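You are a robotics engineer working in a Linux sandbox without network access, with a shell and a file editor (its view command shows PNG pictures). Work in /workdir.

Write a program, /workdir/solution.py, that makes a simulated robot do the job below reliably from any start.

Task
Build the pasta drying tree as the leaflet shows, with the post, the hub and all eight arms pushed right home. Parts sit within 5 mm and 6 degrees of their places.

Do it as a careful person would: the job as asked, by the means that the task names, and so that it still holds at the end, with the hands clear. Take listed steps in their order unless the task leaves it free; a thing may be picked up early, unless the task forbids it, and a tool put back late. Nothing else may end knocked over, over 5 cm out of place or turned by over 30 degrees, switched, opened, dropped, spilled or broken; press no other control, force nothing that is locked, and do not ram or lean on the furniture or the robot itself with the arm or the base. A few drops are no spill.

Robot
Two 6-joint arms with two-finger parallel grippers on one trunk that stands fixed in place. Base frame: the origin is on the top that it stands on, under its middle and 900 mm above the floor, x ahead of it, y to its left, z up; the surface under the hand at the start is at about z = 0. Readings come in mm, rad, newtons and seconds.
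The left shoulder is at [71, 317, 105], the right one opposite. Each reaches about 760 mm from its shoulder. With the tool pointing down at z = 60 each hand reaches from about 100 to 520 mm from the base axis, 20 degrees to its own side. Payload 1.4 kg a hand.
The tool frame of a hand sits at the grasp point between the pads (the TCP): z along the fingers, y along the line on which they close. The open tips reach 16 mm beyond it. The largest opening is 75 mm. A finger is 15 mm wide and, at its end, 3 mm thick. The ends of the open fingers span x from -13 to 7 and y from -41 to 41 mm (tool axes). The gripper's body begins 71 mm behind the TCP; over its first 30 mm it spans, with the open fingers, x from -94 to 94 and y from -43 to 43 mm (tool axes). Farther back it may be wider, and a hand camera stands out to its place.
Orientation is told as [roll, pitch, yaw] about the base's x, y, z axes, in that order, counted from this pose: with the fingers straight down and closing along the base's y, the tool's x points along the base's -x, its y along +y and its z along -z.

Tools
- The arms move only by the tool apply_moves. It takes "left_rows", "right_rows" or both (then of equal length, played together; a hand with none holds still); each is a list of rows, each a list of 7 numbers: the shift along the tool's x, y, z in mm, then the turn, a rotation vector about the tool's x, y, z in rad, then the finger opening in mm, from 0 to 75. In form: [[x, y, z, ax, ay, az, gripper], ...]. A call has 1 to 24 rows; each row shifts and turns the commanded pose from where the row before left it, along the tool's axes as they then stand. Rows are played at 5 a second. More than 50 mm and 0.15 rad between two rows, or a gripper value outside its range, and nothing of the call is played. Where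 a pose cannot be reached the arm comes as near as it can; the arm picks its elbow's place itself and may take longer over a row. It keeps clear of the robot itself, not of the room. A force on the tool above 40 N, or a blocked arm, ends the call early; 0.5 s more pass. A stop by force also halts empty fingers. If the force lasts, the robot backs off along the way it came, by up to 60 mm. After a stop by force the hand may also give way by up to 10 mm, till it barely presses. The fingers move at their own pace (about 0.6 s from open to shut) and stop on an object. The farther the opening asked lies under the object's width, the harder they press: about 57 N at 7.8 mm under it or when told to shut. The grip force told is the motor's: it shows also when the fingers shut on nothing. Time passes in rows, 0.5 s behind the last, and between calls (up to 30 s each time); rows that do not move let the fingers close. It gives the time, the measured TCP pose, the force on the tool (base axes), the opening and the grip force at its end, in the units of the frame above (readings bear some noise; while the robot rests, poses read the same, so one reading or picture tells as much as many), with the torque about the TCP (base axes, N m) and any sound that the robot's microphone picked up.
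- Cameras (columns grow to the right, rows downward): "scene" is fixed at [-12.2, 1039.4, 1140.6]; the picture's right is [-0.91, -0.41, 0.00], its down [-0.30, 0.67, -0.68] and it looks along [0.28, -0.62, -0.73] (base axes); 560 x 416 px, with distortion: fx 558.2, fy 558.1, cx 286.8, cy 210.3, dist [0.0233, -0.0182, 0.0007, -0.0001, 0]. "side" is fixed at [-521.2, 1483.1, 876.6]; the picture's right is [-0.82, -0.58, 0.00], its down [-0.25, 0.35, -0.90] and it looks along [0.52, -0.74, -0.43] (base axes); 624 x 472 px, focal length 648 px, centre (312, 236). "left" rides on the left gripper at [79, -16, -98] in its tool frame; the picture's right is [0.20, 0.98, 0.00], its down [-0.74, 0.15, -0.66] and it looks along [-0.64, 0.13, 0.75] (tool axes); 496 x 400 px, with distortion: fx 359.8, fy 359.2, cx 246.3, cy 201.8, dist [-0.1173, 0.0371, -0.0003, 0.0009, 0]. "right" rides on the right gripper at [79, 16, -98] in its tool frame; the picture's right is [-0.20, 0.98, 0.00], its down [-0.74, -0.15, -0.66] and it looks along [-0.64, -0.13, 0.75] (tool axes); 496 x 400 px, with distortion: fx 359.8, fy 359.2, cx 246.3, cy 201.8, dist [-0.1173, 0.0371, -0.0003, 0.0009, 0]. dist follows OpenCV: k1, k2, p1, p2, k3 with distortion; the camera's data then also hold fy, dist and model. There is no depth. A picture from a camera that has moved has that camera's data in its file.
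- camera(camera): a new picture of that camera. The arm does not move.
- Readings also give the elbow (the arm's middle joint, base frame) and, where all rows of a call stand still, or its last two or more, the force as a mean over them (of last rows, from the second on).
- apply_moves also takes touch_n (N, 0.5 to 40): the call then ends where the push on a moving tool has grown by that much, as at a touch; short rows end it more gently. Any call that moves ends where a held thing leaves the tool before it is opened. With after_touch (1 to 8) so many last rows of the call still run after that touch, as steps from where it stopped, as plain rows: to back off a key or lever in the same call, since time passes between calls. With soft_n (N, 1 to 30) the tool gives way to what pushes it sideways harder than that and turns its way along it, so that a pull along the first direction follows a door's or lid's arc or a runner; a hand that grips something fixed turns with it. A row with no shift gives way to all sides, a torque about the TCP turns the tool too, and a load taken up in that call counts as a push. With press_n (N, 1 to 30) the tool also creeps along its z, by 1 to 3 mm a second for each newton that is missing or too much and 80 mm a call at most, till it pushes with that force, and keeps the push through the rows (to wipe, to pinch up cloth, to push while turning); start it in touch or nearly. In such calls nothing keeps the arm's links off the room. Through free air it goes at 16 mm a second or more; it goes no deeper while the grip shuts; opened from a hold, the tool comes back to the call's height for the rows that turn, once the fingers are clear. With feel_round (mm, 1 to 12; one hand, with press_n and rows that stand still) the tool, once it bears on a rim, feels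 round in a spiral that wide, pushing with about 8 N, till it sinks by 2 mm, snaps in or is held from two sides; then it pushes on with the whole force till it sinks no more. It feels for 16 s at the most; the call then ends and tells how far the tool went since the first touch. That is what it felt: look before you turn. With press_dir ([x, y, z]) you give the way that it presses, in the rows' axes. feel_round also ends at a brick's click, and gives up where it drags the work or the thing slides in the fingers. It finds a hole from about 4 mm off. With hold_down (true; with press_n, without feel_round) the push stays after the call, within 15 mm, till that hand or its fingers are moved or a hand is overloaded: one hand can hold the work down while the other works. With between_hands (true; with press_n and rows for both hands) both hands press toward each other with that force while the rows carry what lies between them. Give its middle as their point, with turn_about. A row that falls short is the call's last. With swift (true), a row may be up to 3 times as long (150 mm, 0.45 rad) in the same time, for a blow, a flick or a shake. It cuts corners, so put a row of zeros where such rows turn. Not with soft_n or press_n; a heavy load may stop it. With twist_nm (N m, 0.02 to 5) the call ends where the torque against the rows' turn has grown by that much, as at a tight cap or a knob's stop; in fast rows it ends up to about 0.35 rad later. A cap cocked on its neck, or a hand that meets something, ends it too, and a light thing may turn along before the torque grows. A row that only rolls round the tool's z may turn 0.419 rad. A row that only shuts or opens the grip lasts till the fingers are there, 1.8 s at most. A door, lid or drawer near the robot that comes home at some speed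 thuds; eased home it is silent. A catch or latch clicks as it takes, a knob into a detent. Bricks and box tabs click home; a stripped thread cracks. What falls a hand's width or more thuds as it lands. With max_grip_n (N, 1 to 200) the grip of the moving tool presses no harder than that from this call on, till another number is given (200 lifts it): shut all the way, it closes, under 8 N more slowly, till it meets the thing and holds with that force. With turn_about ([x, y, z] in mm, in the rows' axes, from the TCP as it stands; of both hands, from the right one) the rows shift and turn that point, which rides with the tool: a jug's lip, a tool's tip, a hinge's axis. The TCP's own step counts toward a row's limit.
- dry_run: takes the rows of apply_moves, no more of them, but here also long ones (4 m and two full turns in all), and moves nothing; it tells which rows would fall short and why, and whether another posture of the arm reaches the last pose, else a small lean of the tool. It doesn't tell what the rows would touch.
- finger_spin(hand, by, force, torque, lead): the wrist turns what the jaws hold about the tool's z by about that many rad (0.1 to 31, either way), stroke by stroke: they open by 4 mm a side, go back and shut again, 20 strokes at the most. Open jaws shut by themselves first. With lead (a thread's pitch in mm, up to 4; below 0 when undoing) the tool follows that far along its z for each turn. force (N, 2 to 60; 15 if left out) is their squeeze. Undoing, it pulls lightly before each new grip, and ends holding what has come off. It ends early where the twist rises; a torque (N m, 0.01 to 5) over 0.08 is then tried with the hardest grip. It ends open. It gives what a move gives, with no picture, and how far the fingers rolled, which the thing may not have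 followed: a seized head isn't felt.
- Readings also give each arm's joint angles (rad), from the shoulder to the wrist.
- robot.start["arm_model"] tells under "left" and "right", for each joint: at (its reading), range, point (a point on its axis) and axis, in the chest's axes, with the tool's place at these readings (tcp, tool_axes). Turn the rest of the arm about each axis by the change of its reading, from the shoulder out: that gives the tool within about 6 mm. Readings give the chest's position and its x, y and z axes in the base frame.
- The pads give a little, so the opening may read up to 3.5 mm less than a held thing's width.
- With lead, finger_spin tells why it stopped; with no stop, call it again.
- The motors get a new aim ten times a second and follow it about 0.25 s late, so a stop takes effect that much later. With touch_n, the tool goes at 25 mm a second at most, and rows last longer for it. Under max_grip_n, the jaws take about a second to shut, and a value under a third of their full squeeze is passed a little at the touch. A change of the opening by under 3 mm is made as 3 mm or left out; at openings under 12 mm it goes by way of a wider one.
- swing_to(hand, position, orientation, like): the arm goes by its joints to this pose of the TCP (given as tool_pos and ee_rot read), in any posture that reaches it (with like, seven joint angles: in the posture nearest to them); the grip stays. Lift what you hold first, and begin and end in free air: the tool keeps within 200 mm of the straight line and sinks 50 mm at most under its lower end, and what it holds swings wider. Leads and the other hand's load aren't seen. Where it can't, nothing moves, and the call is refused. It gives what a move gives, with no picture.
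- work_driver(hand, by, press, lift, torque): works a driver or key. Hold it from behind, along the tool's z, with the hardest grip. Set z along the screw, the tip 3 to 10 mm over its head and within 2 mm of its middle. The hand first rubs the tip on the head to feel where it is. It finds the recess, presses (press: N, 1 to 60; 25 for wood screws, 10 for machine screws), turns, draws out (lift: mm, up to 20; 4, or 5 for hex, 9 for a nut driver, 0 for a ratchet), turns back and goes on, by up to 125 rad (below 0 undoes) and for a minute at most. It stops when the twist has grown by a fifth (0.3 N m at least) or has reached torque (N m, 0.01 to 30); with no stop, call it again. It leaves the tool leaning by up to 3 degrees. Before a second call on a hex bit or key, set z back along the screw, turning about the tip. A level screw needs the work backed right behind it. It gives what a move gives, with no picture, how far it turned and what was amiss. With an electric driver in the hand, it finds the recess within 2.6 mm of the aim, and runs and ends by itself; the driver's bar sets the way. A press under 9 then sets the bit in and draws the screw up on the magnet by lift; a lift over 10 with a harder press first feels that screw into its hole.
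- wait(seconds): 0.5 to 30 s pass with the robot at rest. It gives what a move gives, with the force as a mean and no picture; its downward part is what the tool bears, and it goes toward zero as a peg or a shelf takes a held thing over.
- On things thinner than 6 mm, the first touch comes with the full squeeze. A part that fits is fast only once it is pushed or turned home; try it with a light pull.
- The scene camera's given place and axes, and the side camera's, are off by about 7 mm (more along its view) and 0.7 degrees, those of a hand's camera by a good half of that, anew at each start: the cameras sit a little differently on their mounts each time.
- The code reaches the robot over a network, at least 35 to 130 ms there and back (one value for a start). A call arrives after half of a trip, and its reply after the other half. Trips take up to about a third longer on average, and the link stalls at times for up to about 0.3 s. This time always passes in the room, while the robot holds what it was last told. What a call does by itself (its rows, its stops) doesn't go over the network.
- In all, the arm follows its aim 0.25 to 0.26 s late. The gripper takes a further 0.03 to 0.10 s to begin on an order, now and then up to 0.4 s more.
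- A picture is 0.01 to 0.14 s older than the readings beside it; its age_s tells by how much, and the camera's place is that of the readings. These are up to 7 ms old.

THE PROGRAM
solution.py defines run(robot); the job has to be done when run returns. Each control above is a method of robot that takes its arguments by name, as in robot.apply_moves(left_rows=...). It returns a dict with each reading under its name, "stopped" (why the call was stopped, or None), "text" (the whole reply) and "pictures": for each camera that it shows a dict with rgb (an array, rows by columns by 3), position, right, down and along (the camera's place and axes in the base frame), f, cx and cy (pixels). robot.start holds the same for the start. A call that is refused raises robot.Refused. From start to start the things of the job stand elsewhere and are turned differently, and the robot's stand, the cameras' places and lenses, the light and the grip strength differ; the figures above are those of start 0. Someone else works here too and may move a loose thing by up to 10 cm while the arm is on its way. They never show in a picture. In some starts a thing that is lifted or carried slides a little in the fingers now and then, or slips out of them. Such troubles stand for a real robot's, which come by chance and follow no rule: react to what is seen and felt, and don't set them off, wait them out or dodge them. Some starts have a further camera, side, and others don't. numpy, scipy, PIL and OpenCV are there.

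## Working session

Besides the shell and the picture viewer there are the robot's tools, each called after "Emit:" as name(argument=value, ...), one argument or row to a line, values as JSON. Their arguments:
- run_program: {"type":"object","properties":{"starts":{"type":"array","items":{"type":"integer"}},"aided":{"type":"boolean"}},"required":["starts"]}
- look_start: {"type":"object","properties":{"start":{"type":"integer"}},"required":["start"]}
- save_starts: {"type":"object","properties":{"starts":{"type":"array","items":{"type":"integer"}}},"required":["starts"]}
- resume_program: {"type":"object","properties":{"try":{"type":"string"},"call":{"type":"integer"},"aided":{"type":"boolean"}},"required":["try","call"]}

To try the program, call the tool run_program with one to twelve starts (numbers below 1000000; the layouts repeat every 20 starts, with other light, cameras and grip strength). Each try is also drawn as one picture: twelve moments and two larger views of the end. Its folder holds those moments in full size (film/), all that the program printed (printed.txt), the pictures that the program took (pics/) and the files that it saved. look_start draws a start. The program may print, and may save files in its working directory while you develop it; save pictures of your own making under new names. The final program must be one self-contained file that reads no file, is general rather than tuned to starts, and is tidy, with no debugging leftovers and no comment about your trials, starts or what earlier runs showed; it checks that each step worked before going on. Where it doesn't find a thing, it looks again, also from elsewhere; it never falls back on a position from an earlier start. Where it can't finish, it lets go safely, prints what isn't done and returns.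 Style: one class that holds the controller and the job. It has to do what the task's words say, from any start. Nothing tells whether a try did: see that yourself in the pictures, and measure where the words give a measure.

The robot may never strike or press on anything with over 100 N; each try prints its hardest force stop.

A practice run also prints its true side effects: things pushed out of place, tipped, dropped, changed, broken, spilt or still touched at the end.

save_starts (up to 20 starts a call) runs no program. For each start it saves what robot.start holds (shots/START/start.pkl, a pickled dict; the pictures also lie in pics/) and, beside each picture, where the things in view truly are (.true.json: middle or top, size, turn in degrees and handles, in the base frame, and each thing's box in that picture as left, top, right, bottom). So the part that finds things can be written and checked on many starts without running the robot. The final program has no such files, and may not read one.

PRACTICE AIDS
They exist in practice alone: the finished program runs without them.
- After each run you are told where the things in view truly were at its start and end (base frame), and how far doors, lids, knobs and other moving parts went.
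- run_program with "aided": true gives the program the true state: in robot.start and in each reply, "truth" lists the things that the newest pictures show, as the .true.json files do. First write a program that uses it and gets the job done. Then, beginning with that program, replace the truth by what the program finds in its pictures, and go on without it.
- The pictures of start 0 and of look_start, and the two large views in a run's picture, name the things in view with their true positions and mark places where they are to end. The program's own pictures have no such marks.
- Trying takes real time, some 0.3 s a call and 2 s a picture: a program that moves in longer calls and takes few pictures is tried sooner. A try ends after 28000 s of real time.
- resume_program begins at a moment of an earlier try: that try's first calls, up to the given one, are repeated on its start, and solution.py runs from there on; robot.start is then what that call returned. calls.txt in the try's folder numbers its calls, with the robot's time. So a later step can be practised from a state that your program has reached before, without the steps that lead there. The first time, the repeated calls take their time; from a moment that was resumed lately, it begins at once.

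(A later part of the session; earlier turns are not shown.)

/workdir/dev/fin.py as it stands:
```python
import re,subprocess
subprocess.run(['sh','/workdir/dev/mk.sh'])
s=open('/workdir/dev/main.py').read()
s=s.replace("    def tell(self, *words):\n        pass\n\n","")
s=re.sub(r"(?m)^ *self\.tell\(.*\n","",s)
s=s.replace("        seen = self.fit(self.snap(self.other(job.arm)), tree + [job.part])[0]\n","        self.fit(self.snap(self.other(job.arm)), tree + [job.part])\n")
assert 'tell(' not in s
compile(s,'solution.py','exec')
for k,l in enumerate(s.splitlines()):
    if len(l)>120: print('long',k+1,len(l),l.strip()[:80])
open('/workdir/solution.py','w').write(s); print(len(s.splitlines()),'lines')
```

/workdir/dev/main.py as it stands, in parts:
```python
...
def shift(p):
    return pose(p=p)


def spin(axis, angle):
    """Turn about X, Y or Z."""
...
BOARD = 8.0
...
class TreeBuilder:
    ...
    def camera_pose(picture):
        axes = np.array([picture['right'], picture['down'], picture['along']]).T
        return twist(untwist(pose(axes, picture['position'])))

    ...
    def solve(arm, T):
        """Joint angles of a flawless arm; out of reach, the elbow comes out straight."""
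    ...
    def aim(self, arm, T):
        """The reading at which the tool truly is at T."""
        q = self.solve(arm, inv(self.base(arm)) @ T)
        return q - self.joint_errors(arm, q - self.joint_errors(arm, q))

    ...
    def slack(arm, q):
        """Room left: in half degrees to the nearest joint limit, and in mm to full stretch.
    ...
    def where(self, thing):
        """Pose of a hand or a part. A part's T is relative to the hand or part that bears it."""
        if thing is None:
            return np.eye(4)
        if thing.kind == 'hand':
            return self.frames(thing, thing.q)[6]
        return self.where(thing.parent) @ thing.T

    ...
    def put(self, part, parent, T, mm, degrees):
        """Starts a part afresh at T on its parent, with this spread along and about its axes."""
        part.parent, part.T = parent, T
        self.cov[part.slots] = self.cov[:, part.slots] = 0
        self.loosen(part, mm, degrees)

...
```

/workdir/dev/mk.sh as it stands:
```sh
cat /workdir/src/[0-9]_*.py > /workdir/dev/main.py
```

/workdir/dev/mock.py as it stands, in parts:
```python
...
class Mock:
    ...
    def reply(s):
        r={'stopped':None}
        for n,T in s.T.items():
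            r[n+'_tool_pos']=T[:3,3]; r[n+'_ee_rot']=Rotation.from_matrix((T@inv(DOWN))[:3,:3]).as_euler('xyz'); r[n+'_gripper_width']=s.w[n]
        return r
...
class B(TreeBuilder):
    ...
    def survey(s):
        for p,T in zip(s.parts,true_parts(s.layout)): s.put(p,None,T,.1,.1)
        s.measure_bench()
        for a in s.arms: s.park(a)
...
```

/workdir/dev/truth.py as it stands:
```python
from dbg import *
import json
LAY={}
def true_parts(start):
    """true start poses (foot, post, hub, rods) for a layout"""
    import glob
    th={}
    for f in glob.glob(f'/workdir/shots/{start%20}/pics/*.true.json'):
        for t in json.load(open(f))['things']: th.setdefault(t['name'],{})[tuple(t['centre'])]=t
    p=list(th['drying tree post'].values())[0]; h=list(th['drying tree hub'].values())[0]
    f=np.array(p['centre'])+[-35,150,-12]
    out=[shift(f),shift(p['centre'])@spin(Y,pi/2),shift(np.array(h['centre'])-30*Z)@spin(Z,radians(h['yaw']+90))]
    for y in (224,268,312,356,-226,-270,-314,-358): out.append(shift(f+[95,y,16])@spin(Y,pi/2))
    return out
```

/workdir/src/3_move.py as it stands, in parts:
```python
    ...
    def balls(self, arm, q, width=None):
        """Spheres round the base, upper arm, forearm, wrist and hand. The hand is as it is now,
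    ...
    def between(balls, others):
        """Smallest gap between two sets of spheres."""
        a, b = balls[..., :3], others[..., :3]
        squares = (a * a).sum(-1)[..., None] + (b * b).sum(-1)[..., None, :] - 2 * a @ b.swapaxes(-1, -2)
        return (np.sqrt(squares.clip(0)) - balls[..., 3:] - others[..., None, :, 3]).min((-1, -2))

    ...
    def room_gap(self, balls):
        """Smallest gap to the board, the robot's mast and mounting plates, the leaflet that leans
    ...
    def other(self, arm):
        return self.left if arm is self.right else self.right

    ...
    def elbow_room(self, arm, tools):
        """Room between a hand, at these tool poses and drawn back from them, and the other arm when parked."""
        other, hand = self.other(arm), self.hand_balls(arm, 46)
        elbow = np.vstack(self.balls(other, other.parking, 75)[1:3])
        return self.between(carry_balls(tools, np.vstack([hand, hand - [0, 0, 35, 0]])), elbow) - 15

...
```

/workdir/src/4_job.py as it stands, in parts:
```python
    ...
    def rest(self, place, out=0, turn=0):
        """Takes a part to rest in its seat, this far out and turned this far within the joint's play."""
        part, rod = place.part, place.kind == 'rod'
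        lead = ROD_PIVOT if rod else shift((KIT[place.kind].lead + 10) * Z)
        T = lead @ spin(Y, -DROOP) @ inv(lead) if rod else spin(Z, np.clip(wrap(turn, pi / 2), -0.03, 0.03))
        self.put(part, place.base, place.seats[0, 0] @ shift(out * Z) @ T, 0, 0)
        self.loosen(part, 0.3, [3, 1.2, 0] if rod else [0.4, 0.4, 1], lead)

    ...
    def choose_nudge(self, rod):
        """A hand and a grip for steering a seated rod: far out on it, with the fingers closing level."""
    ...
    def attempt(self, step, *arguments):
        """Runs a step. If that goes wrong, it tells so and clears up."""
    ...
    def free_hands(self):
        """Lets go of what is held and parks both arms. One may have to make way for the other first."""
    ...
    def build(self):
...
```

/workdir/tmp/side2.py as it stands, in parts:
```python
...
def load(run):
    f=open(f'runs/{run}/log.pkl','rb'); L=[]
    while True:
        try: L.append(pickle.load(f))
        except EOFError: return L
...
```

```bash
cd /workdir/dev && nproc && cat > x3.py <<'EOF'
import sys; st=int(sys.argv[1]); sys.argv=['x','0','none']
from mock import *
class C(B):
    def park(s,arm,upright=False):
        if upright: print('  upright',arm.name,end=';')
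        super().park(arm,upright)
t=time.time(); r=Mock(st); b=r.b=C(r); b.layout=st; b.build()
print('START',st,'done',sum(bool(p.part) for p in b.places),'calls',r.calls,'cpu',round(time.time()-t),'shunned',len(b.shunned))
for k,p in enumerate(b.places[2:]):
    arm,g=b.choose_nudge(p.part); print(k+2,arm.name,round(float(b.elbow_room(arm,b.where(p.part)@g))),end=' ')
    b.attempt(b.straighten,p)
    b.shunned.append(b.where(p.part)@g); a2,g2=b.choose_nudge(p.part); b.shunned.pop(); print('-> next',a2.name,round(norm((g2-g)[:3]*[50,50,50,1])),end=' | ')
b.free_hands(); print('\n parked',[norm(a.goal-a.parking)<0.01 for a in b.arms],'shunned',len(b.shunned),'cpu',round(time.time()-t))
EOF
export OMP_NUM_THREADS=1 OPENBLAS_NUM_THREADS=1; for s in 1 5 16 7; do timeout 500 python x3.py $s > ../tmp/x3_$s.txt 2>&1 & done; wait; cat ../tmp/x3_{1,5,16,7}.txt
```

```text
2
Traceback (most recent call last):
  File "/workdir/dev/main.py", line 1825, in attempt
    return action()
  File "/workdir/dev/main.py", line 1823, in <lambda>
    for action in (lambda: step(*arguments), self.recover):
                           ~~~~^^^^^^^^^^^^
  File "/workdir/dev/main.py", line 1776, in straighten
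    self.steer(arm, place, grip)
    ~~~~~~~~~~^^^^^^^^^^^^^^^^^^
  File "/workdir/dev/main.py", line 1756, in steer
    self.tell('   nudge', round(aside, 2), arm.width, self.reply[arm.name + '_finger_force'])
                                                      ~~~~~~~~~~^^^^^^^^^^^^^^^^^^^^^^^^^^^^
KeyError: 'left_finger_force'
Traceback (most recent call last):
  File "/workdir/dev/main.py", line 1825, in attempt
    return action()
  File "/workdir/dev/main.py", line 1823, in <lambda>
    for action in (lambda: step(*arguments), self.recover):
                           ~~~~^^^^^^^^^^^^
  File "/workdir/dev/main.py", line 1776, in straighten
    self.steer(arm, place, grip)
    ~~~~~~~~~~^^^^^^^^^^^^^^^^^^
  File "/workdir/dev/main.py", line 1756, in steer
    self.tell('   nudge', round(aside, 2), arm.width, self.reply[arm.name + '_finger_force'])
                                                      ~~~~~~~~~~^^^^^^^^^^^^^^^^^^^^^^^^^^^^
KeyError: 'left_finger_force'
Traceback (most recent call last):
  File "/workdir/dev/main.py", line 1825, in attempt
    return action()
  File "/workdir/dev/main.py", line 1823, in <lambda>
    for action in (lambda: step(*arguments), self.recover):
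                           ~~~~^^^^^^^^^^^^
  File "/workdir/dev/main.py", line 1776, in straighten
    self.steer(arm, place, grip)
    ~~~~~~~~~~^^^^^^^^^^^^^^^^^^
  File "/workdir/dev/main.py", line 1756, in steer
    self.tell('   nudge', round(aside, 2), arm.width, self.reply[arm.name + '_finger_force'])
                                                      ~~~~~~~~~~^^^^^^^^^^^^^^^^^^^^^^^^^^^^
KeyError: 'left_finger_force'
Traceback (most recent call last):
  File "/workdir/dev/main.py", line 1825, in attempt
    return action()
  File "/workdir/dev/main.py", line 1823, in <lambda>
    for action in (lambda: step(*arguments), self.recover):
                           ~~~~^^^^^^^^^^^^
  File "/workdir/dev/main.py", line 1776, in straighten
    self.steer(arm, place, grip)
    ~~~~~~~~~~^^^^^^^^^^^^^^^^^^
  File "/workdir/dev/main.py", line 1756, in steer
    self.tell('   nudge', round(aside, 2), arm.width, self.reply[arm.name + '_finger_force'])
                                                      ~~~~~~~~~~^^^^^^^^^^^^^^^^^^^^^^^^^^^^
KeyError: 'left_finger_force'
Traceback (most recent call last):
  File "/workdir/dev/main.py", line 1825, in attempt
    return action()
  File "/workdir/dev/main.py", line 1823, in <lambda>
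    for action in (lambda: step(*arguments), self.recover):
                           ~~~~^^^^^^^^^^^^
  File "/workdir/dev/main.py", line 1776, in straighten
    self.steer(arm, place, grip)
    ~~~~~~~~~~^^^^^^^^^^^^^^^^^^
  File "/workdir/dev/main.py", line 1756, in steer
    self.tell('   nudge', round(aside, 2), arm.width, self.reply[arm.name + '_finger_force'])
                                                      ~~~~~~~~~~^^^^^^^^^^^^^^^^^^^^^^^^^^^^
KeyError: 'left_finger_force'
Traceback (most recent call last):
  File "/workdir/dev/main.py", line 1825, in attempt
    return action()
  File "/workdir/dev/main.py", line 1823, in <lambda>
    for action in (lambda: step(*arguments), self.recover):
                           ~~~~^^^^^^^^^^^^
  File "/workdir/dev/main.py", line 1776, in straighten
    self.steer(arm, place, grip)
    ~~~~~~~~~~^^^^^^^^^^^^^^^^^^
  File "/workdir/dev/main.py", line 1756, in steer
    self.tell('   nudge', round(aside, 2), arm.width, self.reply[arm.name + '_finger_force'])
                                                      ~~~~~~~~~~^^^^^^^^^^^^^^^^^^^^^^^^^^^^
KeyError: 'right_finger_force'
Traceback (most recent call last):
  File "/workdir/dev/main.py", line 1825, in attempt
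    return action()
  File "/workdir/dev/main.py", line 1823, in <lambda>
    for action in (lambda: step(*arguments), self.recover):
                           ~~~~^^^^^^^^^^^^
  File "/workdir/dev/main.py", line 1776, in straighten
    self.steer(arm, place, grip)
    ~~~~~~~~~~^^^^^^^^^^^^^^^^^^
  File "/workdir/dev/main.py", line 1756, in steer
    self.tell('   nudge', round(aside, 2), arm.width, self.reply[arm.name + '_finger_force'])
                                                      ~~~~~~~~~~^^^^^^^^^^^^^^^^^^^^^^^^^^^^
KeyError: 'right_finger_force'
Traceback (most recent call last):
  File "/workdir/dev/main.py", line 1825, in attempt
    return action()
  File "/workdir/dev/main.py", line 1823, in <lambda>
    for action in (lambda: step(*arguments), self.recover):
                           ~~~~^^^^^^^^^^^^
  File "/workdir/dev/main.py", line 1776, in straighten
    self.steer(arm, place, grip)
    ~~~~~~~~~~^^^^^^^^^^^^^^^^^^
  File "/workdir/dev/main.py", line 1756, in steer
    self.tell('   nudge', round(aside, 2), arm.width, self.reply[arm.name + '_finger_force'])
                                                      ~~~~~~~~~~^^^^^^^^^^^^^^^^^^^^^^^^^^^^
KeyError: 'left_finger_force'
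   slow route 4
   slow route 5
START 1 done 10 calls 262 cpu 169 shunned 0
2 left 358 Setback: 'left_finger_force'.
-> next left 94 | 3 left 416 Setback: 'left_finger_force'.
-> next left 29 | 4 left 428 Setback: 'left_finger_force'.
-> next left 141 | 5 left 369 Setback: 'left_finger_force'.
-> next left 145 | 6 left 304 Setback: 'left_finger_force'.
-> next left 31 | 7 right 119 Setback: 'right_finger_force'.
-> next left 81 | 8 right 234 Setback: 'right_finger_force'.
-> next left 141 | 9 left 240 Setback: 'left_finger_force'.
-> next left 51 | 
 parked [np.True_, np.True_] shunned 0 cpu 183
Traceback (most recent call last):
  File "/workdir/dev/main.py", line 1825, in attempt
    return action()
  File "/workdir/dev/main.py", line 1823, in <lambda>
    for action in (lambda: step(*arguments), self.recover):
                           ~~~~^^^^^^^^^^^^
  File "/workdir/dev/main.py", line 1776, in straighten
    self.steer(arm, place, grip)
    ~~~~~~~~~~^^^^^^^^^^^^^^^^^^
  File "/workdir/dev/main.py", line 1756, in steer
    self.tell('   nudge', round(aside, 2), arm.width, self.reply[arm.name + '_finger_force'])
                                                      ~~~~~~~~~~^^^^^^^^^^^^^^^^^^^^^^^^^^^^
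KeyError: 'left_finger_force'
Traceback (most recent call last):
  File "/workdir/dev/main.py", line 1825, in attempt
    return action()
  File "/workdir/dev/main.py", line 1823, in <lambda>
    for action in (lambda: step(*arguments), self.recover):
                           ~~~~^^^^^^^^^^^^
  File "/workdir/dev/main.py", line 1776, in straighten
    self.steer(arm, place, grip)
    ~~~~~~~~~~^^^^^^^^^^^^^^^^^^
  File "/workdir/dev/main.py", line 1756, in steer
    self.tell('   nudge', round(aside, 2), arm.width, self.reply[arm.name + '_finger_force'])
                                                      ~~~~~~~~~~^^^^^^^^^^^^^^^^^^^^^^^^^^^^
KeyError: 'left_finger_force'
Traceback (most recent call last):
  File "/workdir/dev/main.py", line 1825, in attempt
    return action()
  File "/workdir/dev/main.py", line 1823, in <lambda>
    for action in (lambda: step(*arguments), self.recover):
                           ~~~~^^^^^^^^^^^^
  File "/workdir/dev/main.py", line 1776, in straighten
    self.steer(arm, place, grip)
    ~~~~~~~~~~^^^^^^^^^^^^^^^^^^
  File "/workdir/dev/main.py", line 1756, in steer
    self.tell('   nudge', round(aside, 2), arm.width, self.reply[arm.name + '_finger_force'])
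                                                      ~~~~~~~~~~^^^^^^^^^^^^^^^^^^^^^^^^^^^^
KeyError: 'left_finger_force'
Traceback (most recent call last):
  File "/workdir/dev/main.py", line 1825, in attempt
    return action()
  File "/workdir/dev/main.py", line 1823, in <lambda>
    for action in (lambda: step(*arguments), self.recover):
                           ~~~~^^^^^^^^^^^^
  File "/workdir/dev/main.py", line 1776, in straighten
    self.steer(arm, place, grip)
    ~~~~~~~~~~^^^^^^^^^^^^^^^^^^
  File "/workdir/dev/main.py", line 1756, in steer
    self.tell('   nudge', round(aside, 2), arm.width, self.reply[arm.name + '_finger_force'])
                                                      ~~~~~~~~~~^^^^^^^^^^^^^^^^^^^^^^^^^^^^
KeyError: 'left_finger_force'
Traceback (most recent call last):
  File "/workdir/dev/main.py", line 1825, in attempt
    return action()
  File "/workdir/dev/main.py", line 1823, in <lambda>
    for action in (lambda: step(*arguments), self.recover):
                           ~~~~^^^^^^^^^^^^
  File "/workdir/dev/main.py", line 1776, in straighten
    self.steer(arm, place, grip)
    ~~~~~~~~~~^^^^^^^^^^^^^^^^^^
  File "/workdir/dev/main.py", line 1756, in steer
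    self.tell('   nudge', round(aside, 2), arm.width, self.reply[arm.name + '_finger_force'])
                                                      ~~~~~~~~~~^^^^^^^^^^^^^^^^^^^^^^^^^^^^
KeyError: 'left_finger_force'
Traceback (most recent call last):
  File "/workdir/dev/main.py", line 1825, in attempt
    return action()
  File "/workdir/dev/main.py", line 1823, in <lambda>
    for action in (lambda: step(*arguments), self.recover):
                           ~~~~^^^^^^^^^^^^
  File "/workdir/dev/main.py", line 1776, in straighten
    self.steer(arm, place, grip)
    ~~~~~~~~~~^^^^^^^^^^^^^^^^^^
  File "/workdir/dev/main.py", line 1756, in steer
    self.tell('   nudge', round(aside, 2), arm.width, self.reply[arm.name + '_finger_force'])
                                                      ~~~~~~~~~~^^^^^^^^^^^^^^^^^^^^^^^^^^^^
KeyError: 'right_finger_force'
Traceback (most recent call last):
  File "/workdir/dev/main.py", line 1825, in attempt
    return action()
  File "/workdir/dev/main.py", line 1823, in <lambda>
    for action in (lambda: step(*arguments), self.recover):
                           ~~~~^^^^^^^^^^^^
  File "/workdir/dev/main.py", line 1776, in straighten
    self.steer(arm, place, grip)
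    ~~~~~~~~~~^^^^^^^^^^^^^^^^^^
  File "/workdir/dev/main.py", line 1756, in steer
    self.tell('   nudge', round(aside, 2), arm.width, self.reply[arm.name + '_finger_force'])
                                                      ~~~~~~~~~~^^^^^^^^^^^^^^^^^^^^^^^^^^^^
KeyError: 'right_finger_force'
Traceback (most recent call last):
  File "/workdir/dev/main.py", line 1825, in attempt
    return action()
  File "/workdir/dev/main.py", line 1823, in <lambda>
    for action in (lambda: step(*arguments), self.recover):
                           ~~~~^^^^^^^^^^^^
  File "/workdir/dev/main.py", line 1776, in straighten
    self.steer(arm, place, grip)
    ~~~~~~~~~~^^^^^^^^^^^^^^^^^^
  File "/workdir/dev/main.py", line 1756, in steer
    self.tell('   nudge', round(aside, 2), arm.width, self.reply[arm.name + '_finger_force'])
                                                      ~~~~~~~~~~^^^^^^^^^^^^^^^^^^^^^^^^^^^^
KeyError: 'left_finger_force'
   slow route 7
START 5 done 10 calls 255 cpu 170 shunned 0
2 left 394 Setback: 'left_finger_force'.
-> next left 97 | 3 left 451 Setback: 'left_finger_force'.
-> next left 29 | 4 left 463 Setback: 'left_finger_force'.
-> next left 141 | 5 left 391 Setback: 'left_finger_force'.
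-> next left 25 | 6 left 336 Setback: 'left_finger_force'.
-> next left 38 | 7 right 98 Setback: 'right_finger_force'.
-> next right 38 | 8 right 233 Setback: 'right_finger_force'.
-> next left 141 | 9 left 274 Setback: 'left_finger_force'.
-> next left 51 | 
 parked [np.True_, np.True_] shunned 0 cpu 184
Traceback (most recent call last):
  File "/workdir/dev/main.py", line 1825, in attempt
    return action()
  File "/workdir/dev/main.py", line 1823, in <lambda>
    for action in (lambda: step(*arguments), self.recover):
                           ~~~~^^^^^^^^^^^^
  File "/workdir/dev/main.py", line 1776, in straighten
    self.steer(arm, place, grip)
    ~~~~~~~~~~^^^^^^^^^^^^^^^^^^
  File "/workdir/dev/main.py", line 1756, in steer
    self.tell('   nudge', round(aside, 2), arm.width, self.reply[arm.name + '_finger_force'])
                                                      ~~~~~~~~~~^^^^^^^^^^^^^^^^^^^^^^^^^^^^
KeyError: 'left_finger_force'
Traceback (most recent call last):
  File "/workdir/dev/main.py", line 1825, in attempt
    return action()
  File "/workdir/dev/main.py", line 1823, in <lambda>
    for action in (lambda: step(*arguments), self.recover):
                           ~~~~^^^^^^^^^^^^
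  File "/workdir/dev/main.py", line 1776, in straighten
    self.steer(arm, place, grip)
    ~~~~~~~~~~^^^^^^^^^^^^^^^^^^
  File "/workdir/dev/main.py", line 1756, in steer
    self.tell('   nudge', round(aside, 2), arm.width, self.reply[arm.name + '_finger_force'])
                                                      ~~~~~~~~~~^^^^^^^^^^^^^^^^^^^^^^^^^^^^
KeyError: 'left_finger_force'
Traceback (most recent call last):
  File "/workdir/dev/main.py", line 1825, in attempt
    return action()
  File "/workdir/dev/main.py", line 1823, in <lambda>
    for action in (lambda: step(*arguments), self.recover):
                           ~~~~^^^^^^^^^^^^
  File "/workdir/dev/main.py", line 1776, in straighten
    self.steer(arm, place, grip)
    ~~~~~~~~~~^^^^^^^^^^^^^^^^^^
  File "/workdir/dev/main.py", line 1756, in steer
    self.tell('   nudge', round(aside, 2), arm.width, self.reply[arm.name + '_finger_force'])
                                                      ~~~~~~~~~~^^^^^^^^^^^^^^^^^^^^^^^^^^^^
KeyError: 'left_finger_force'
Traceback (most recent call last):
  File "/workdir/dev/main.py", line 1825, in attempt
    return action()
  File "/workdir/dev/main.py", line 1823, in <lambda>
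    for action in (lambda: step(*arguments), self.recover):
                           ~~~~^^^^^^^^^^^^
  File "/workdir/dev/main.py", line 1776, in straighten
    self.steer(arm, place, grip)
    ~~~~~~~~~~^^^^^^^^^^^^^^^^^^
  File "/workdir/dev/main.py", line 1756, in steer
    self.tell('   nudge', round(aside, 2), arm.width, self.reply[arm.name + '_finger_force'])
                                                      ~~~~~~~~~~^^^^^^^^^^^^^^^^^^^^^^^^^^^^
KeyError: 'left_finger_force'
Traceback (most recent call last):
  File "/workdir/dev/main.py", line 1825, in attempt
    return action()
  File "/workdir/dev/main.py", line 1823, in <lambda>
    for action in (lambda: step(*arguments), self.recover):
                           ~~~~^^^^^^^^^^^^
  File "/workdir/dev/main.py", line 1776, in straighten
    self.steer(arm, place, grip)
    ~~~~~~~~~~^^^^^^^^^^^^^^^^^^
  File "/workdir/dev/main.py", line 1756, in steer
    self.tell('   nudge', round(aside, 2), arm.width, self.reply[arm.name + '_finger_force'])
                                                      ~~~~~~~~~~^^^^^^^^^^^^^^^^^^^^^^^^^^^^
KeyError: 'left_finger_force'
Traceback (most recent call last):
  File "/workdir/dev/main.py", line 1825, in attempt
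    return action()
  File "/workdir/dev/main.py", line 1823, in <lambda>
    for action in (lambda: step(*arguments), self.recover):
                           ~~~~^^^^^^^^^^^^
  File "/workdir/dev/main.py", line 1776, in straighten
    self.steer(arm, place, grip)
    ~~~~~~~~~~^^^^^^^^^^^^^^^^^^
  File "/workdir/dev/main.py", line 1756, in steer
    self.tell('   nudge', round(aside, 2), arm.width, self.reply[arm.name + '_finger_force'])
                                                      ~~~~~~~~~~^^^^^^^^^^^^^^^^^^^^^^^^^^^^
KeyError: 'right_finger_force'
Traceback (most recent call last):
  File "/workdir/dev/main.py", line 1825, in attempt
    return action()
  File "/workdir/dev/main.py", line 1823, in <lambda>
    for action in (lambda: step(*arguments), self.recover):
                           ~~~~^^^^^^^^^^^^
  File "/workdir/dev/main.py", line 1776, in straighten
    self.steer(arm, place, grip)
    ~~~~~~~~~~^^^^^^^^^^^^^^^^^^
  File "/workdir/dev/main.py", line 1756, in steer
    self.tell('   nudge', round(aside, 2), arm.width, self.reply[arm.name + '_finger_force'])
                                                      ~~~~~~~~~~^^^^^^^^^^^^^^^^^^^^^^^^^^^^
KeyError: 'right_finger_force'
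Traceback (most recent call last):
  File "/workdir/dev/main.py", line 1825, in attempt
    return action()
  File "/workdir/dev/main.py", line 1823, in <lambda>
    for action in (lambda: step(*arguments), self.recover):
                           ~~~~^^^^^^^^^^^^
  File "/workdir/dev/main.py", line 1776, in straighten
    self.steer(arm, place, grip)
    ~~~~~~~~~~^^^^^^^^^^^^^^^^^^
  File "/workdir/dev/main.py", line 1756, in steer
    self.tell('   nudge', round(aside, 2), arm.width, self.reply[arm.name + '_finger_force'])
                                                      ~~~~~~~~~~^^^^^^^^^^^^^^^^^^^^^^^^^^^^
KeyError: 'left_finger_force'
   slow route 9
   slow route 5
START 16 done 10 calls 260 cpu 184 shunned 0
2 left 394 Setback: 'left_finger_force'.
-> next left 97 | 3 left 451 Setback: 'left_finger_force'.
-> next left 29 | 4 left 463 Setback: 'left_finger_force'.
-> next left 141 | 5 left 391 Setback: 'left_finger_force'.
-> next left 25 | 6 left 336 Setback: 'left_finger_force'.
-> next left 38 | 7 right 98 Setback: 'right_finger_force'.
-> next right 38 | 8 right 233 Setback: 'right_finger_force'.
-> next left 141 | 9 left 274 Setback: 'left_finger_force'.
-> next left 51 | 
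 parked [np.True_, np.True_] shunned 0 cpu 191
Traceback (most recent call last):
  File "/workdir/dev/main.py", line 1825, in attempt
    return action()
  File "/workdir/dev/main.py", line 1823, in <lambda>
    for action in (lambda: step(*arguments), self.recover):
                           ~~~~^^^^^^^^^^^^
  File "/workdir/dev/main.py", line 1776, in straighten
    self.steer(arm, place, grip)
    ~~~~~~~~~~^^^^^^^^^^^^^^^^^^
  File "/workdir/dev/main.py", line 1756, in steer
    self.tell('   nudge', round(aside, 2), arm.width, self.reply[arm.name + '_finger_force'])
                                                      ~~~~~~~~~~^^^^^^^^^^^^^^^^^^^^^^^^^^^^
KeyError: 'left_finger_force'
Traceback (most recent call last):
  File "/workdir/dev/main.py", line 1825, in attempt
    return action()
  File "/workdir/dev/main.py", line 1823, in <lambda>
    for action in (lambda: step(*arguments), self.recover):
                           ~~~~^^^^^^^^^^^^
  File "/workdir/dev/main.py", line 1776, in straighten
    self.steer(arm, place, grip)
    ~~~~~~~~~~^^^^^^^^^^^^^^^^^^
  File "/workdir/dev/main.py", line 1756, in steer
    self.tell('   nudge', round(aside, 2), arm.width, self.reply[arm.name + '_finger_force'])
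                                                      ~~~~~~~~~~^^^^^^^^^^^^^^^^^^^^^^^^^^^^
KeyError: 'left_finger_force'
Traceback (most recent call last):
  File "/workdir/dev/main.py", line 1825, in attempt
    return action()
  File "/workdir/dev/main.py", line 1823, in <lambda>
    for action in (lambda: step(*arguments), self.recover):
                           ~~~~^^^^^^^^^^^^
  File "/workdir/dev/main.py", line 1776, in straighten
    self.steer(arm, place, grip)
    ~~~~~~~~~~^^^^^^^^^^^^^^^^^^
  File "/workdir/dev/main.py", line 1756, in steer
    self.tell('   nudge', round(aside, 2), arm.width, self.reply[arm.name + '_finger_force'])
                                                      ~~~~~~~~~~^^^^^^^^^^^^^^^^^^^^^^^^^^^^
KeyError: 'left_finger_force'
Traceback (most recent call last):
  File "/workdir/dev/main.py", line 1825, in attempt
    return action()
  File "/workdir/dev/main.py", line 1823, in <lambda>
    for action in (lambda: step(*arguments), self.recover):
                           ~~~~^^^^^^^^^^^^
  File "/workdir/dev/main.py", line 1776, in straighten
    self.steer(arm, place, grip)
    ~~~~~~~~~~^^^^^^^^^^^^^^^^^^
  File "/workdir/dev/main.py", line 1756, in steer
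    self.tell('   nudge', round(aside, 2), arm.width, self.reply[arm.name + '_finger_force'])
                                                      ~~~~~~~~~~^^^^^^^^^^^^^^^^^^^^^^^^^^^^
KeyError: 'left_finger_force'
Traceback (most recent call last):
  File "/workdir/dev/main.py", line 1825, in attempt
    return action()
  File "/workdir/dev/main.py", line 1823, in <lambda>
    for action in (lambda: step(*arguments), self.recover):
                           ~~~~^^^^^^^^^^^^
  File "/workdir/dev/main.py", line 1776, in straighten
    self.steer(arm, place, grip)
    ~~~~~~~~~~^^^^^^^^^^^^^^^^^^
  File "/workdir/dev/main.py", line 1756, in steer
    self.tell('   nudge', round(aside, 2), arm.width, self.reply[arm.name + '_finger_force'])
                                                      ~~~~~~~~~~^^^^^^^^^^^^^^^^^^^^^^^^^^^^
KeyError: 'left_finger_force'
Traceback (most recent call last):
  File "/workdir/dev/main.py", line 1825, in attempt
    return action()
  File "/workdir/dev/main.py", line 1823, in <lambda>
    for action in (lambda: step(*arguments), self.recover):
                           ~~~~^^^^^^^^^^^^
  File "/workdir/dev/main.py", line 1776, in straighten
    self.steer(arm, place, grip)
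    ~~~~~~~~~~^^^^^^^^^^^^^^^^^^
  File "/workdir/dev/main.py", line 1756, in steer
    self.tell('   nudge', round(aside, 2), arm.width, self.reply[arm.name + '_finger_force'])
                                                      ~~~~~~~~~~^^^^^^^^^^^^^^^^^^^^^^^^^^^^
KeyError: 'right_finger_force'
Traceback (most recent call last):
  File "/workdir/dev/main.py", line 1825, in attempt
    return action()
  File "/workdir/dev/main.py", line 1823, in <lambda>
    for action in (lambda: step(*arguments), self.recover):
                           ~~~~^^^^^^^^^^^^
  File "/workdir/dev/main.py", line 1776, in straighten
    self.steer(arm, place, grip)
    ~~~~~~~~~~^^^^^^^^^^^^^^^^^^
  File "/workdir/dev/main.py", line 1756, in steer
    self.tell('   nudge', round(aside, 2), arm.width, self.reply[arm.name + '_finger_force'])
                                                      ~~~~~~~~~~^^^^^^^^^^^^^^^^^^^^^^^^^^^^
KeyError: 'right_finger_force'
Traceback (most recent call last):
  File "/workdir/dev/main.py", line 1825, in attempt
    return action()
  File "/workdir/dev/main.py", line 1823, in <lambda>
    for action in (lambda: step(*arguments), self.recover):
                           ~~~~^^^^^^^^^^^^
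  File "/workdir/dev/main.py", line 1776, in straighten
    self.steer(arm, place, grip)
    ~~~~~~~~~~^^^^^^^^^^^^^^^^^^
  File "/workdir/dev/main.py", line 1756, in steer
    self.tell('   nudge', round(aside, 2), arm.width, self.reply[arm.name + '_finger_force'])
                                                      ~~~~~~~~~~^^^^^^^^^^^^^^^^^^^^^^^^^^^^
KeyError: 'left_finger_force'
START 7 done 10 calls 253 cpu 157 shunned 0
2 left 394 Setback: 'left_finger_force'.
-> next left 97 | 3 left 451 Setback: 'left_finger_force'.
-> next left 29 | 4 left 463 Setback: 'left_finger_force'.
-> next left 141 | 5 left 391 Setback: 'left_finger_force'.
-> next left 25 | 6 left 336 Setback: 'left_finger_force'.
-> next left 38 | 7 right 98 Setback: 'right_finger_force'.
-> next right 38 | 8 right 233 Setback: 'right_finger_force'.
-> next left 141 | 9 left 274 Setback: 'left_finger_force'.
-> next left 51 | 
 parked [np.True_, np.True_] shunned 0 cpu 176
```

```bash
cd /workdir/dev && sed -i "s/r\[n+'_gripper_width'\]=s.w\[n\]/r[n+'_gripper_width']=s.w[n]; r[n+'_finger_force']=0/" mock.py && cat > x4.py <<'EOF'
import sys; sys.argv=['x','0','none']
from mock import *
class C(B):
    def park(s,arm,upright=False):
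        if upright: print('UPRIGHT',arm.name,end=';')
        super().park(arm,upright)
r=Mock(1); b=r.b=C(r); b.layout=1; b.survey()
for xy,yaw in (((361,175),0.5),((377,196),-9),((362,151),-9),((366,200),-9)):
    b.put(b.foot,None,shift([*xy,BOARD])@spin(Z,radians(yaw)),.1,.1)
    for p,part in zip(b.places,b.parts[1:]): p.part=part; p.home=True; b.rest(p)
    print(xy,yaw)
    for k,p in enumerate(b.places[2:]):
        arm,g=b.choose_nudge(p.part); T=b.where(p.part)@g; o=b.other(arm); q=b.aim(arm,T)
        gaps=[round(float(b.between(np.vstack(b.balls(arm,q,46)[1:]),np.vstack(b.balls(o,pq,75))))) for pq in (o.parking,o.parking+radians([0,30,-45,0,0,0]))]
        if min(gaps)<130:
            print('  ',b.where(p.part)[:2,3].round(),arm.name,round(float(b.elbow_room(arm,T))),gaps,end=' ')
            b.attempt(b.straighten,p); print()
b.free_hands(); print(' parked',[norm(a.goal-a.parking)<0.01 for a in b.arms],'shunned',len(b.shunned))
EOF
OMP_NUM_THREADS=1 timeout 400 python x4.py 2>&1 | tail -30
```

```text
(361, 175) 0.5
(377, 196) -9
   [294. 136.] right 99 [117, 204] 
(362, 151) -9
(366, 200) -9
   [283. 140.] right 106 [121, 208] 
 parked [np.True_, np.True_] shunned 0
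```

```bash
cd /workdir/dev && cat > x5.py <<'EOF'
import sys; sys.argv=['x','0','none']
from mock import *
r=Mock(1); b=r.b=B(r); b.layout=1; b.survey()
b.put(b.foot,None,shift([361,175,BOARD])@spin(Z,radians(.5)),.1,.1)
for p,part in zip(b.places,b.parts[1:]): p.part=part; p.home=True; b.rest(p)
for k,p in enumerate(b.places[2:]):
    arm,g=b.choose_nudge(p.part); T=b.where(p.part)@g; o=b.other(arm); q=b.aim(arm,T); B_=b.balls(arm,q,46)
    gaps=[round(float(b.between(np.vstack(B_[1:]),np.vstack(b.balls(o,pq,75))))) for pq in (o.parking,o.parking+radians([0,30,-45,0,0,0]))]
    print(b.where(p.part)[:2,3].round(),arm.name,T[:3,3].round(),T[:3,2],np.degrees(q).round(),'slack',b.slack(arm,q).round(),'room',b.room_gap(np.vstack(B_[2:])).round(),gaps)
EOF
OMP_NUM_THREADS=1 timeout 400 python x5.py 2>&1 | tail -30; cd ..; sed -n 795,808p runs/053_start241/calls.txt; ls runs/053_start241/pics | tail -400 | awk 'NR%8==0' | tr '\n' ' '; ls runs/053_start241/film
```

```text
[464. 176.] left [443. 177. 282.] [ 0.58 -0.18 -0.8 ] [-15. -78.  45.  85.  -1. -19.] slack 34.0 room 121.0 [385, 488]
[433. 248.] left [481. 301. 290.] [ 0.65  0.16 -0.74] [  1. -81.  50.  78.   9. -47.] slack 47.0 room 109.0 [409, 524]
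[360. 278.] left [356. 349. 289.] [ 0.59  0.08 -0.81] [  22. -105.   75.   84.   -9.  -70.] slack 35.0 room 118.0 [383, 500]
[288. 247.] left [259. 271. 286.] [ 0.66 -0.25 -0.71] [ -11. -127.   86.   86.   -7.   42.] slack 30.0 room 93.0 [376, 485]
[258. 174.] left [221. 176. 286.] [ 0.65 -0.28 -0.71] [ -36. -126.   85.   86.    9.  -44.] slack 31.0 room 112.0 [298, 424]
[289. 102.] right [239.  51. 290.] [ 0.45  0.46 -0.77] [ 67. -79.  45.  85. -14.  17.] slack 33.0 room 51.0 [138, 218]
[362.  72.] right [361.   1. 290.] [ 0.12  0.74 -0.66] [ 37. -77.  47.  80.  31. -48.] slack 41.0 room 121.0 [260, 336]
[434. 103.] left [419. 116. 282.] [ 0.54 -0.27 -0.8 ] [-30. -77.  44.  85.   2.  18.] slack 34.0 room 134.0 [356, 440]
795 1293.9 s dry_run
796 1295.9 s apply_moves
797 1298.1 s dry_run
798 1303.3 s apply_moves
799 1304.9 s apply_moves
800 1306.9 s dry_run
801 1312.4 s apply_moves
802 1312.5 s dry_run
803 1317.9 s apply_moves
804 1318.7 s apply_moves
805 1318.8 s camera
806 1319.8 s dry_run
807 1321.4 s wait
808 1323.0 s apply_moves
092_left.png 101_right.png 1033_right.png 1051_left.png 1065_left.png 107_right.png 1094_right.png 1107_right.png 1124_right.png 1136_right.png 135_right.png 165_right.png 183_right.png 205_right.png 232_left.png 254_right.png 280_right.png 305_left.png 326_right.png 349_right.png 371_right.png 390_left.png 410_left.png 434_right.png 451_left.png 474_left.png 493_right.png 513_left.png 534_left.png 562_left.png 590_left.png 609_right.png 642_right.png 665_right.png 682_left.png 701_left.png 727_left.png 743_right.png 765_right.png 778_right.png 793_right.png 805_right.png 830_left.png 866_right.png 891_right.png 910_right.png 932_right.png 947_right.png 971_left.png 999_left.png 00_0s.png
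01_49s.png
02_95s.png
03_163s.png
04_263s.png
05_409s.png
06_665s.png
07_821s.png
08_1021s.png
09_1257s.png
10_1553s.png
11_1884s.png
```

```bash
cd /workdir/dev && cat ../runs/053_start241/pics/805_right.json | head -c 900; echo; cat > x6.py <<'EOF'
import sys,json,glob; sys.argv=['x','0','none']
from mock import *
r=Mock(1); b=r.b=B(r); b.layout=1; b.survey()
d='/workdir/runs/053_start241/'
calls=[l.split() for l in open(d+'calls.txt')]
fs=sorted(glob.glob(d+'pics/*.json'),key=lambda f:int(f.split('/')[-1].split('_')[0]))
print(len(fs),sum(c[3]=='camera' for c in calls),sum(c[3]=='apply_moves' for c in calls))
a=b.right
for f in fs:
    n=int(f.split('/')[-1].split('_')[0])
    if 'right' in f.split('/')[-1] and 830<n<1137:
        j=json.load(open(f)); 
        T=b.camera_pose(j)@inv(a.lens); q=b.solve(a,T); B_=b.balls(a,q,46); o=b.left
        g=round(float(b.between(np.vstack(B_[1:]),np.vstack(b.balls(o,o.parking,75)))))
        if g<90: print(n,T[:3,3].round(),T[:3,2],np.degrees(q).round(),'slack',b.slack(a,q).round(),'room',b.room_gap(np.vstack(B_[2:])).round(),'other',g,'elbow_room',b.elbow_room(a,T@shift(35*Z)).round())
EOF
OMP_NUM_THREADS=1 timeout 400 python x6.py 2>&1 | tail -50
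```

```text
{"position": [91.9, 134.6, 166.5], "right": [-0.3953, 0.2137, 0.8934], "down": [0.1075, -0.9552, 0.2761], "along": [0.9123, 0.2052, 0.3546], "f": 359.8, "cx": 246.3, "cy": 201.8, "fy": 359.2, "dist": [-0.1173, 0.0371, -0.0003, 0.0009, 0], "model": "radial", "age_s": 0.051}
216 212 464
866 [181. 148. 322.] [ 0.05  0.61 -0.79] [ 79. -67.  26.  94.   4. -94.] slack 12.0 room 4.0 other 15 elbow_room -8.0
956 [233. 216. 363.] [ 0.63  0.7  -0.32] [ 75. -73.  46.  47. -26.  62.] slack 40.0 room 27.0 other -10 elbow_room -25.0
996 [181. 147. 323.] [ 0.04  0.6  -0.8 ] [ 79. -67.  26.  94.   4. -95.] slack 12.0 room 5.0 other 16 elbow_room -7.0
1016 [265. 231. 166.] [0.8  0.56 0.22] [ 79. -55. 100. -63. -43.  23.] slack 22.0 room 12.0 other 61 elbow_room 61.0
1039 [181. 146. 323.] [ 0.03  0.61 -0.79] [ 78. -69.  29.  93.   5. -96.] slack 15.0 room 6.0 other 18 elbow_room -6.0
1062 [215. 115. 333.] [ 0.43  0.8  -0.43] [ 74. -90.  65.  51. -11.  -5.] slack 79.0 room 25.0 other 75 elbow_room 61.0
1094 [182. 143. 320.] [ 0.03  0.61 -0.79] [ 78. -69.  30.  92.   5. -96.] slack 17.0 room 7.0 other 20 elbow_room -4.0
1130 [271. 245. 187.] [0.84 0.47 0.26] [ 78. -50.  95. -67. -47.  53.] slack 15.0 room 15.0 other 32 elbow_room 17.0
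```

```bash
cd /workdir && python dev/fin.py && cp solution.py dev/final_v6.py && diff dev/final_v5.py solution.py
```

```text
1859 lines
856a857,870
>     def fit_all(self, shot, things):
>         """Like fit. If it refutes several things, it tries whether the camera is off instead."""
>         before, slots = self.snapshot(), shot.arm.slots[DRIFT]
>         seen, refuted = self.fit(shot, things)
>         if len(refuted) > 1:
>             after = self.snapshot()
>             self.restore(before)
>             self.cov[slots, slots] += radians(0.6) ** 2
>             found, missed = self.fit(shot, things)
>             if len(found) > len(seen):
>                 return found, missed
>             self.restore(after)
>         return seen, refuted
> 
864c878
<         seen, refuted = self.fit(shot, things)
---
>         seen, refuted = self.fit_all(shot, things)
871,881c885
<             before = self.snapshot()
<             seen, refuted = self.fit(shot, things)
<         if len(refuted) > 1:  # more likely the camera is off than that all these have moved
<             after = self.snapshot()
<             self.restore(before)
<             self.cov[arm.slots[DRIFT], arm.slots[DRIFT]] += radians(0.6) ** 2
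<             found, missed = self.fit(shot, things)
<             if len(found) > len(seen):
<                 seen, refuted = found, missed
<             else:
<                 self.restore(after)
---
>             seen, refuted = self.fit_all(shot, things)
1139,1141c1143,1148
<     def park(self, arm):
<         if norm(arm.goal - arm.parking) > 0.01:
<             self.go(arm, arm.parking)
---
>     def park(self, arm, upright=False):
>         """Folds an arm away at its side. Its elbow then leans toward the other arm, so it is kept
>         upright where that one needs the room."""
>         goals = [arm.parking] * (not upright) + [arm.parking + radians([0, 30, -45, 0, 0, 0])]
>         if norm(arm.goal - goals[0]) > 0.01:
>             self.go(arm, *goals)
1233a1241,1247
>     def demote(self, room, tools):
>         """Lowers the room of tool poses that are like one that has failed, so that they come last."""
>         for T in self.shunned:
>             like = norm((tools - T)[..., :3, :] * [50, 50, 50, 1], axis=(-1, -2)) < 25
>             room = np.where(like, np.minimum(room, 3 + room / 10), room)
>         return room
> 
1235,1236c1249
<         """Room for taking a loose part up, for each of its turns and grips. Grasps that are like
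<         one that has failed come last."""
---
>         """Room for taking a loose part up, for each of its turns and grips."""
1250,1253c1263
<         for T in self.shunned:
<             like = norm((tools - T)[..., :3, :] * [50, 50, 50, 1], axis=(-1, -2)) < 25
<             room[like] = np.minimum(room[like], 3 + room[like] / 10)
<         return room
---
>         return self.demote(room, tools)
1323c1333
<         side, grip, seat = np.unravel_index(rooms.argmax(), rooms.shape)
---
>         side, grip, seat = np.unravel_index(self.demote(rooms, tools).argmax(), rooms.shape)
1333,1334c1343,1345
<         start, away = self.where(part), 35 if part.parent else 70
<         self.park(self.other(arm))
---
>         start, tool, away = self.where(part), self.grasp_pose(part, grip), 35 if part.parent else 70
>         self.shunned.append(tool)  # till the hand has got there
>         self.park(self.other(arm), upright=self.elbow_room(arm, tool) < 40)
1336c1347
<         self.go(arm, self.aim(arm, self.grasp_pose(part, grip) @ shift(-away * Z)))
---
>         self.go(arm, self.aim(arm, tool @ shift(-away * Z)))
1342a1354
>         self.shunned.pop()
1714c1726,1727
<         merit = rooms.clip(None, 11) + NUDGES[:, 2, 3] / 20 - 5 * tools[:, 2, 1] ** 2 + rooms.clip(0) / 50
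---
>         merit = (self.demote(rooms, tools).clip(None, 11) + rooms.clip(0) / 50
>                  + NUDGES[:, 2, 3] / 20 - 5 * tools[:, 2, 1] ** 2)
1821,1824c1834,1840
<         if self.job and self.job.arm.held:
<             self.give_up(self.job)
<         for arm in self.arms:
<             self.park(arm)
---
>         """Lets go of what is held and parks both arms. One may have to make way for the other first."""
>         for _ in range(3):
>             if self.job and self.job.arm.held:
>                 self.attempt(self.give_up, self.job)
>             for arm in self.arms:
>                 if not arm.held:
>                     self.attempt(self.park, arm)
1834,1835c1850
<         for _ in range(3):
<             self.attempt(self.free_hands)
---
>         self.free_hands()
```

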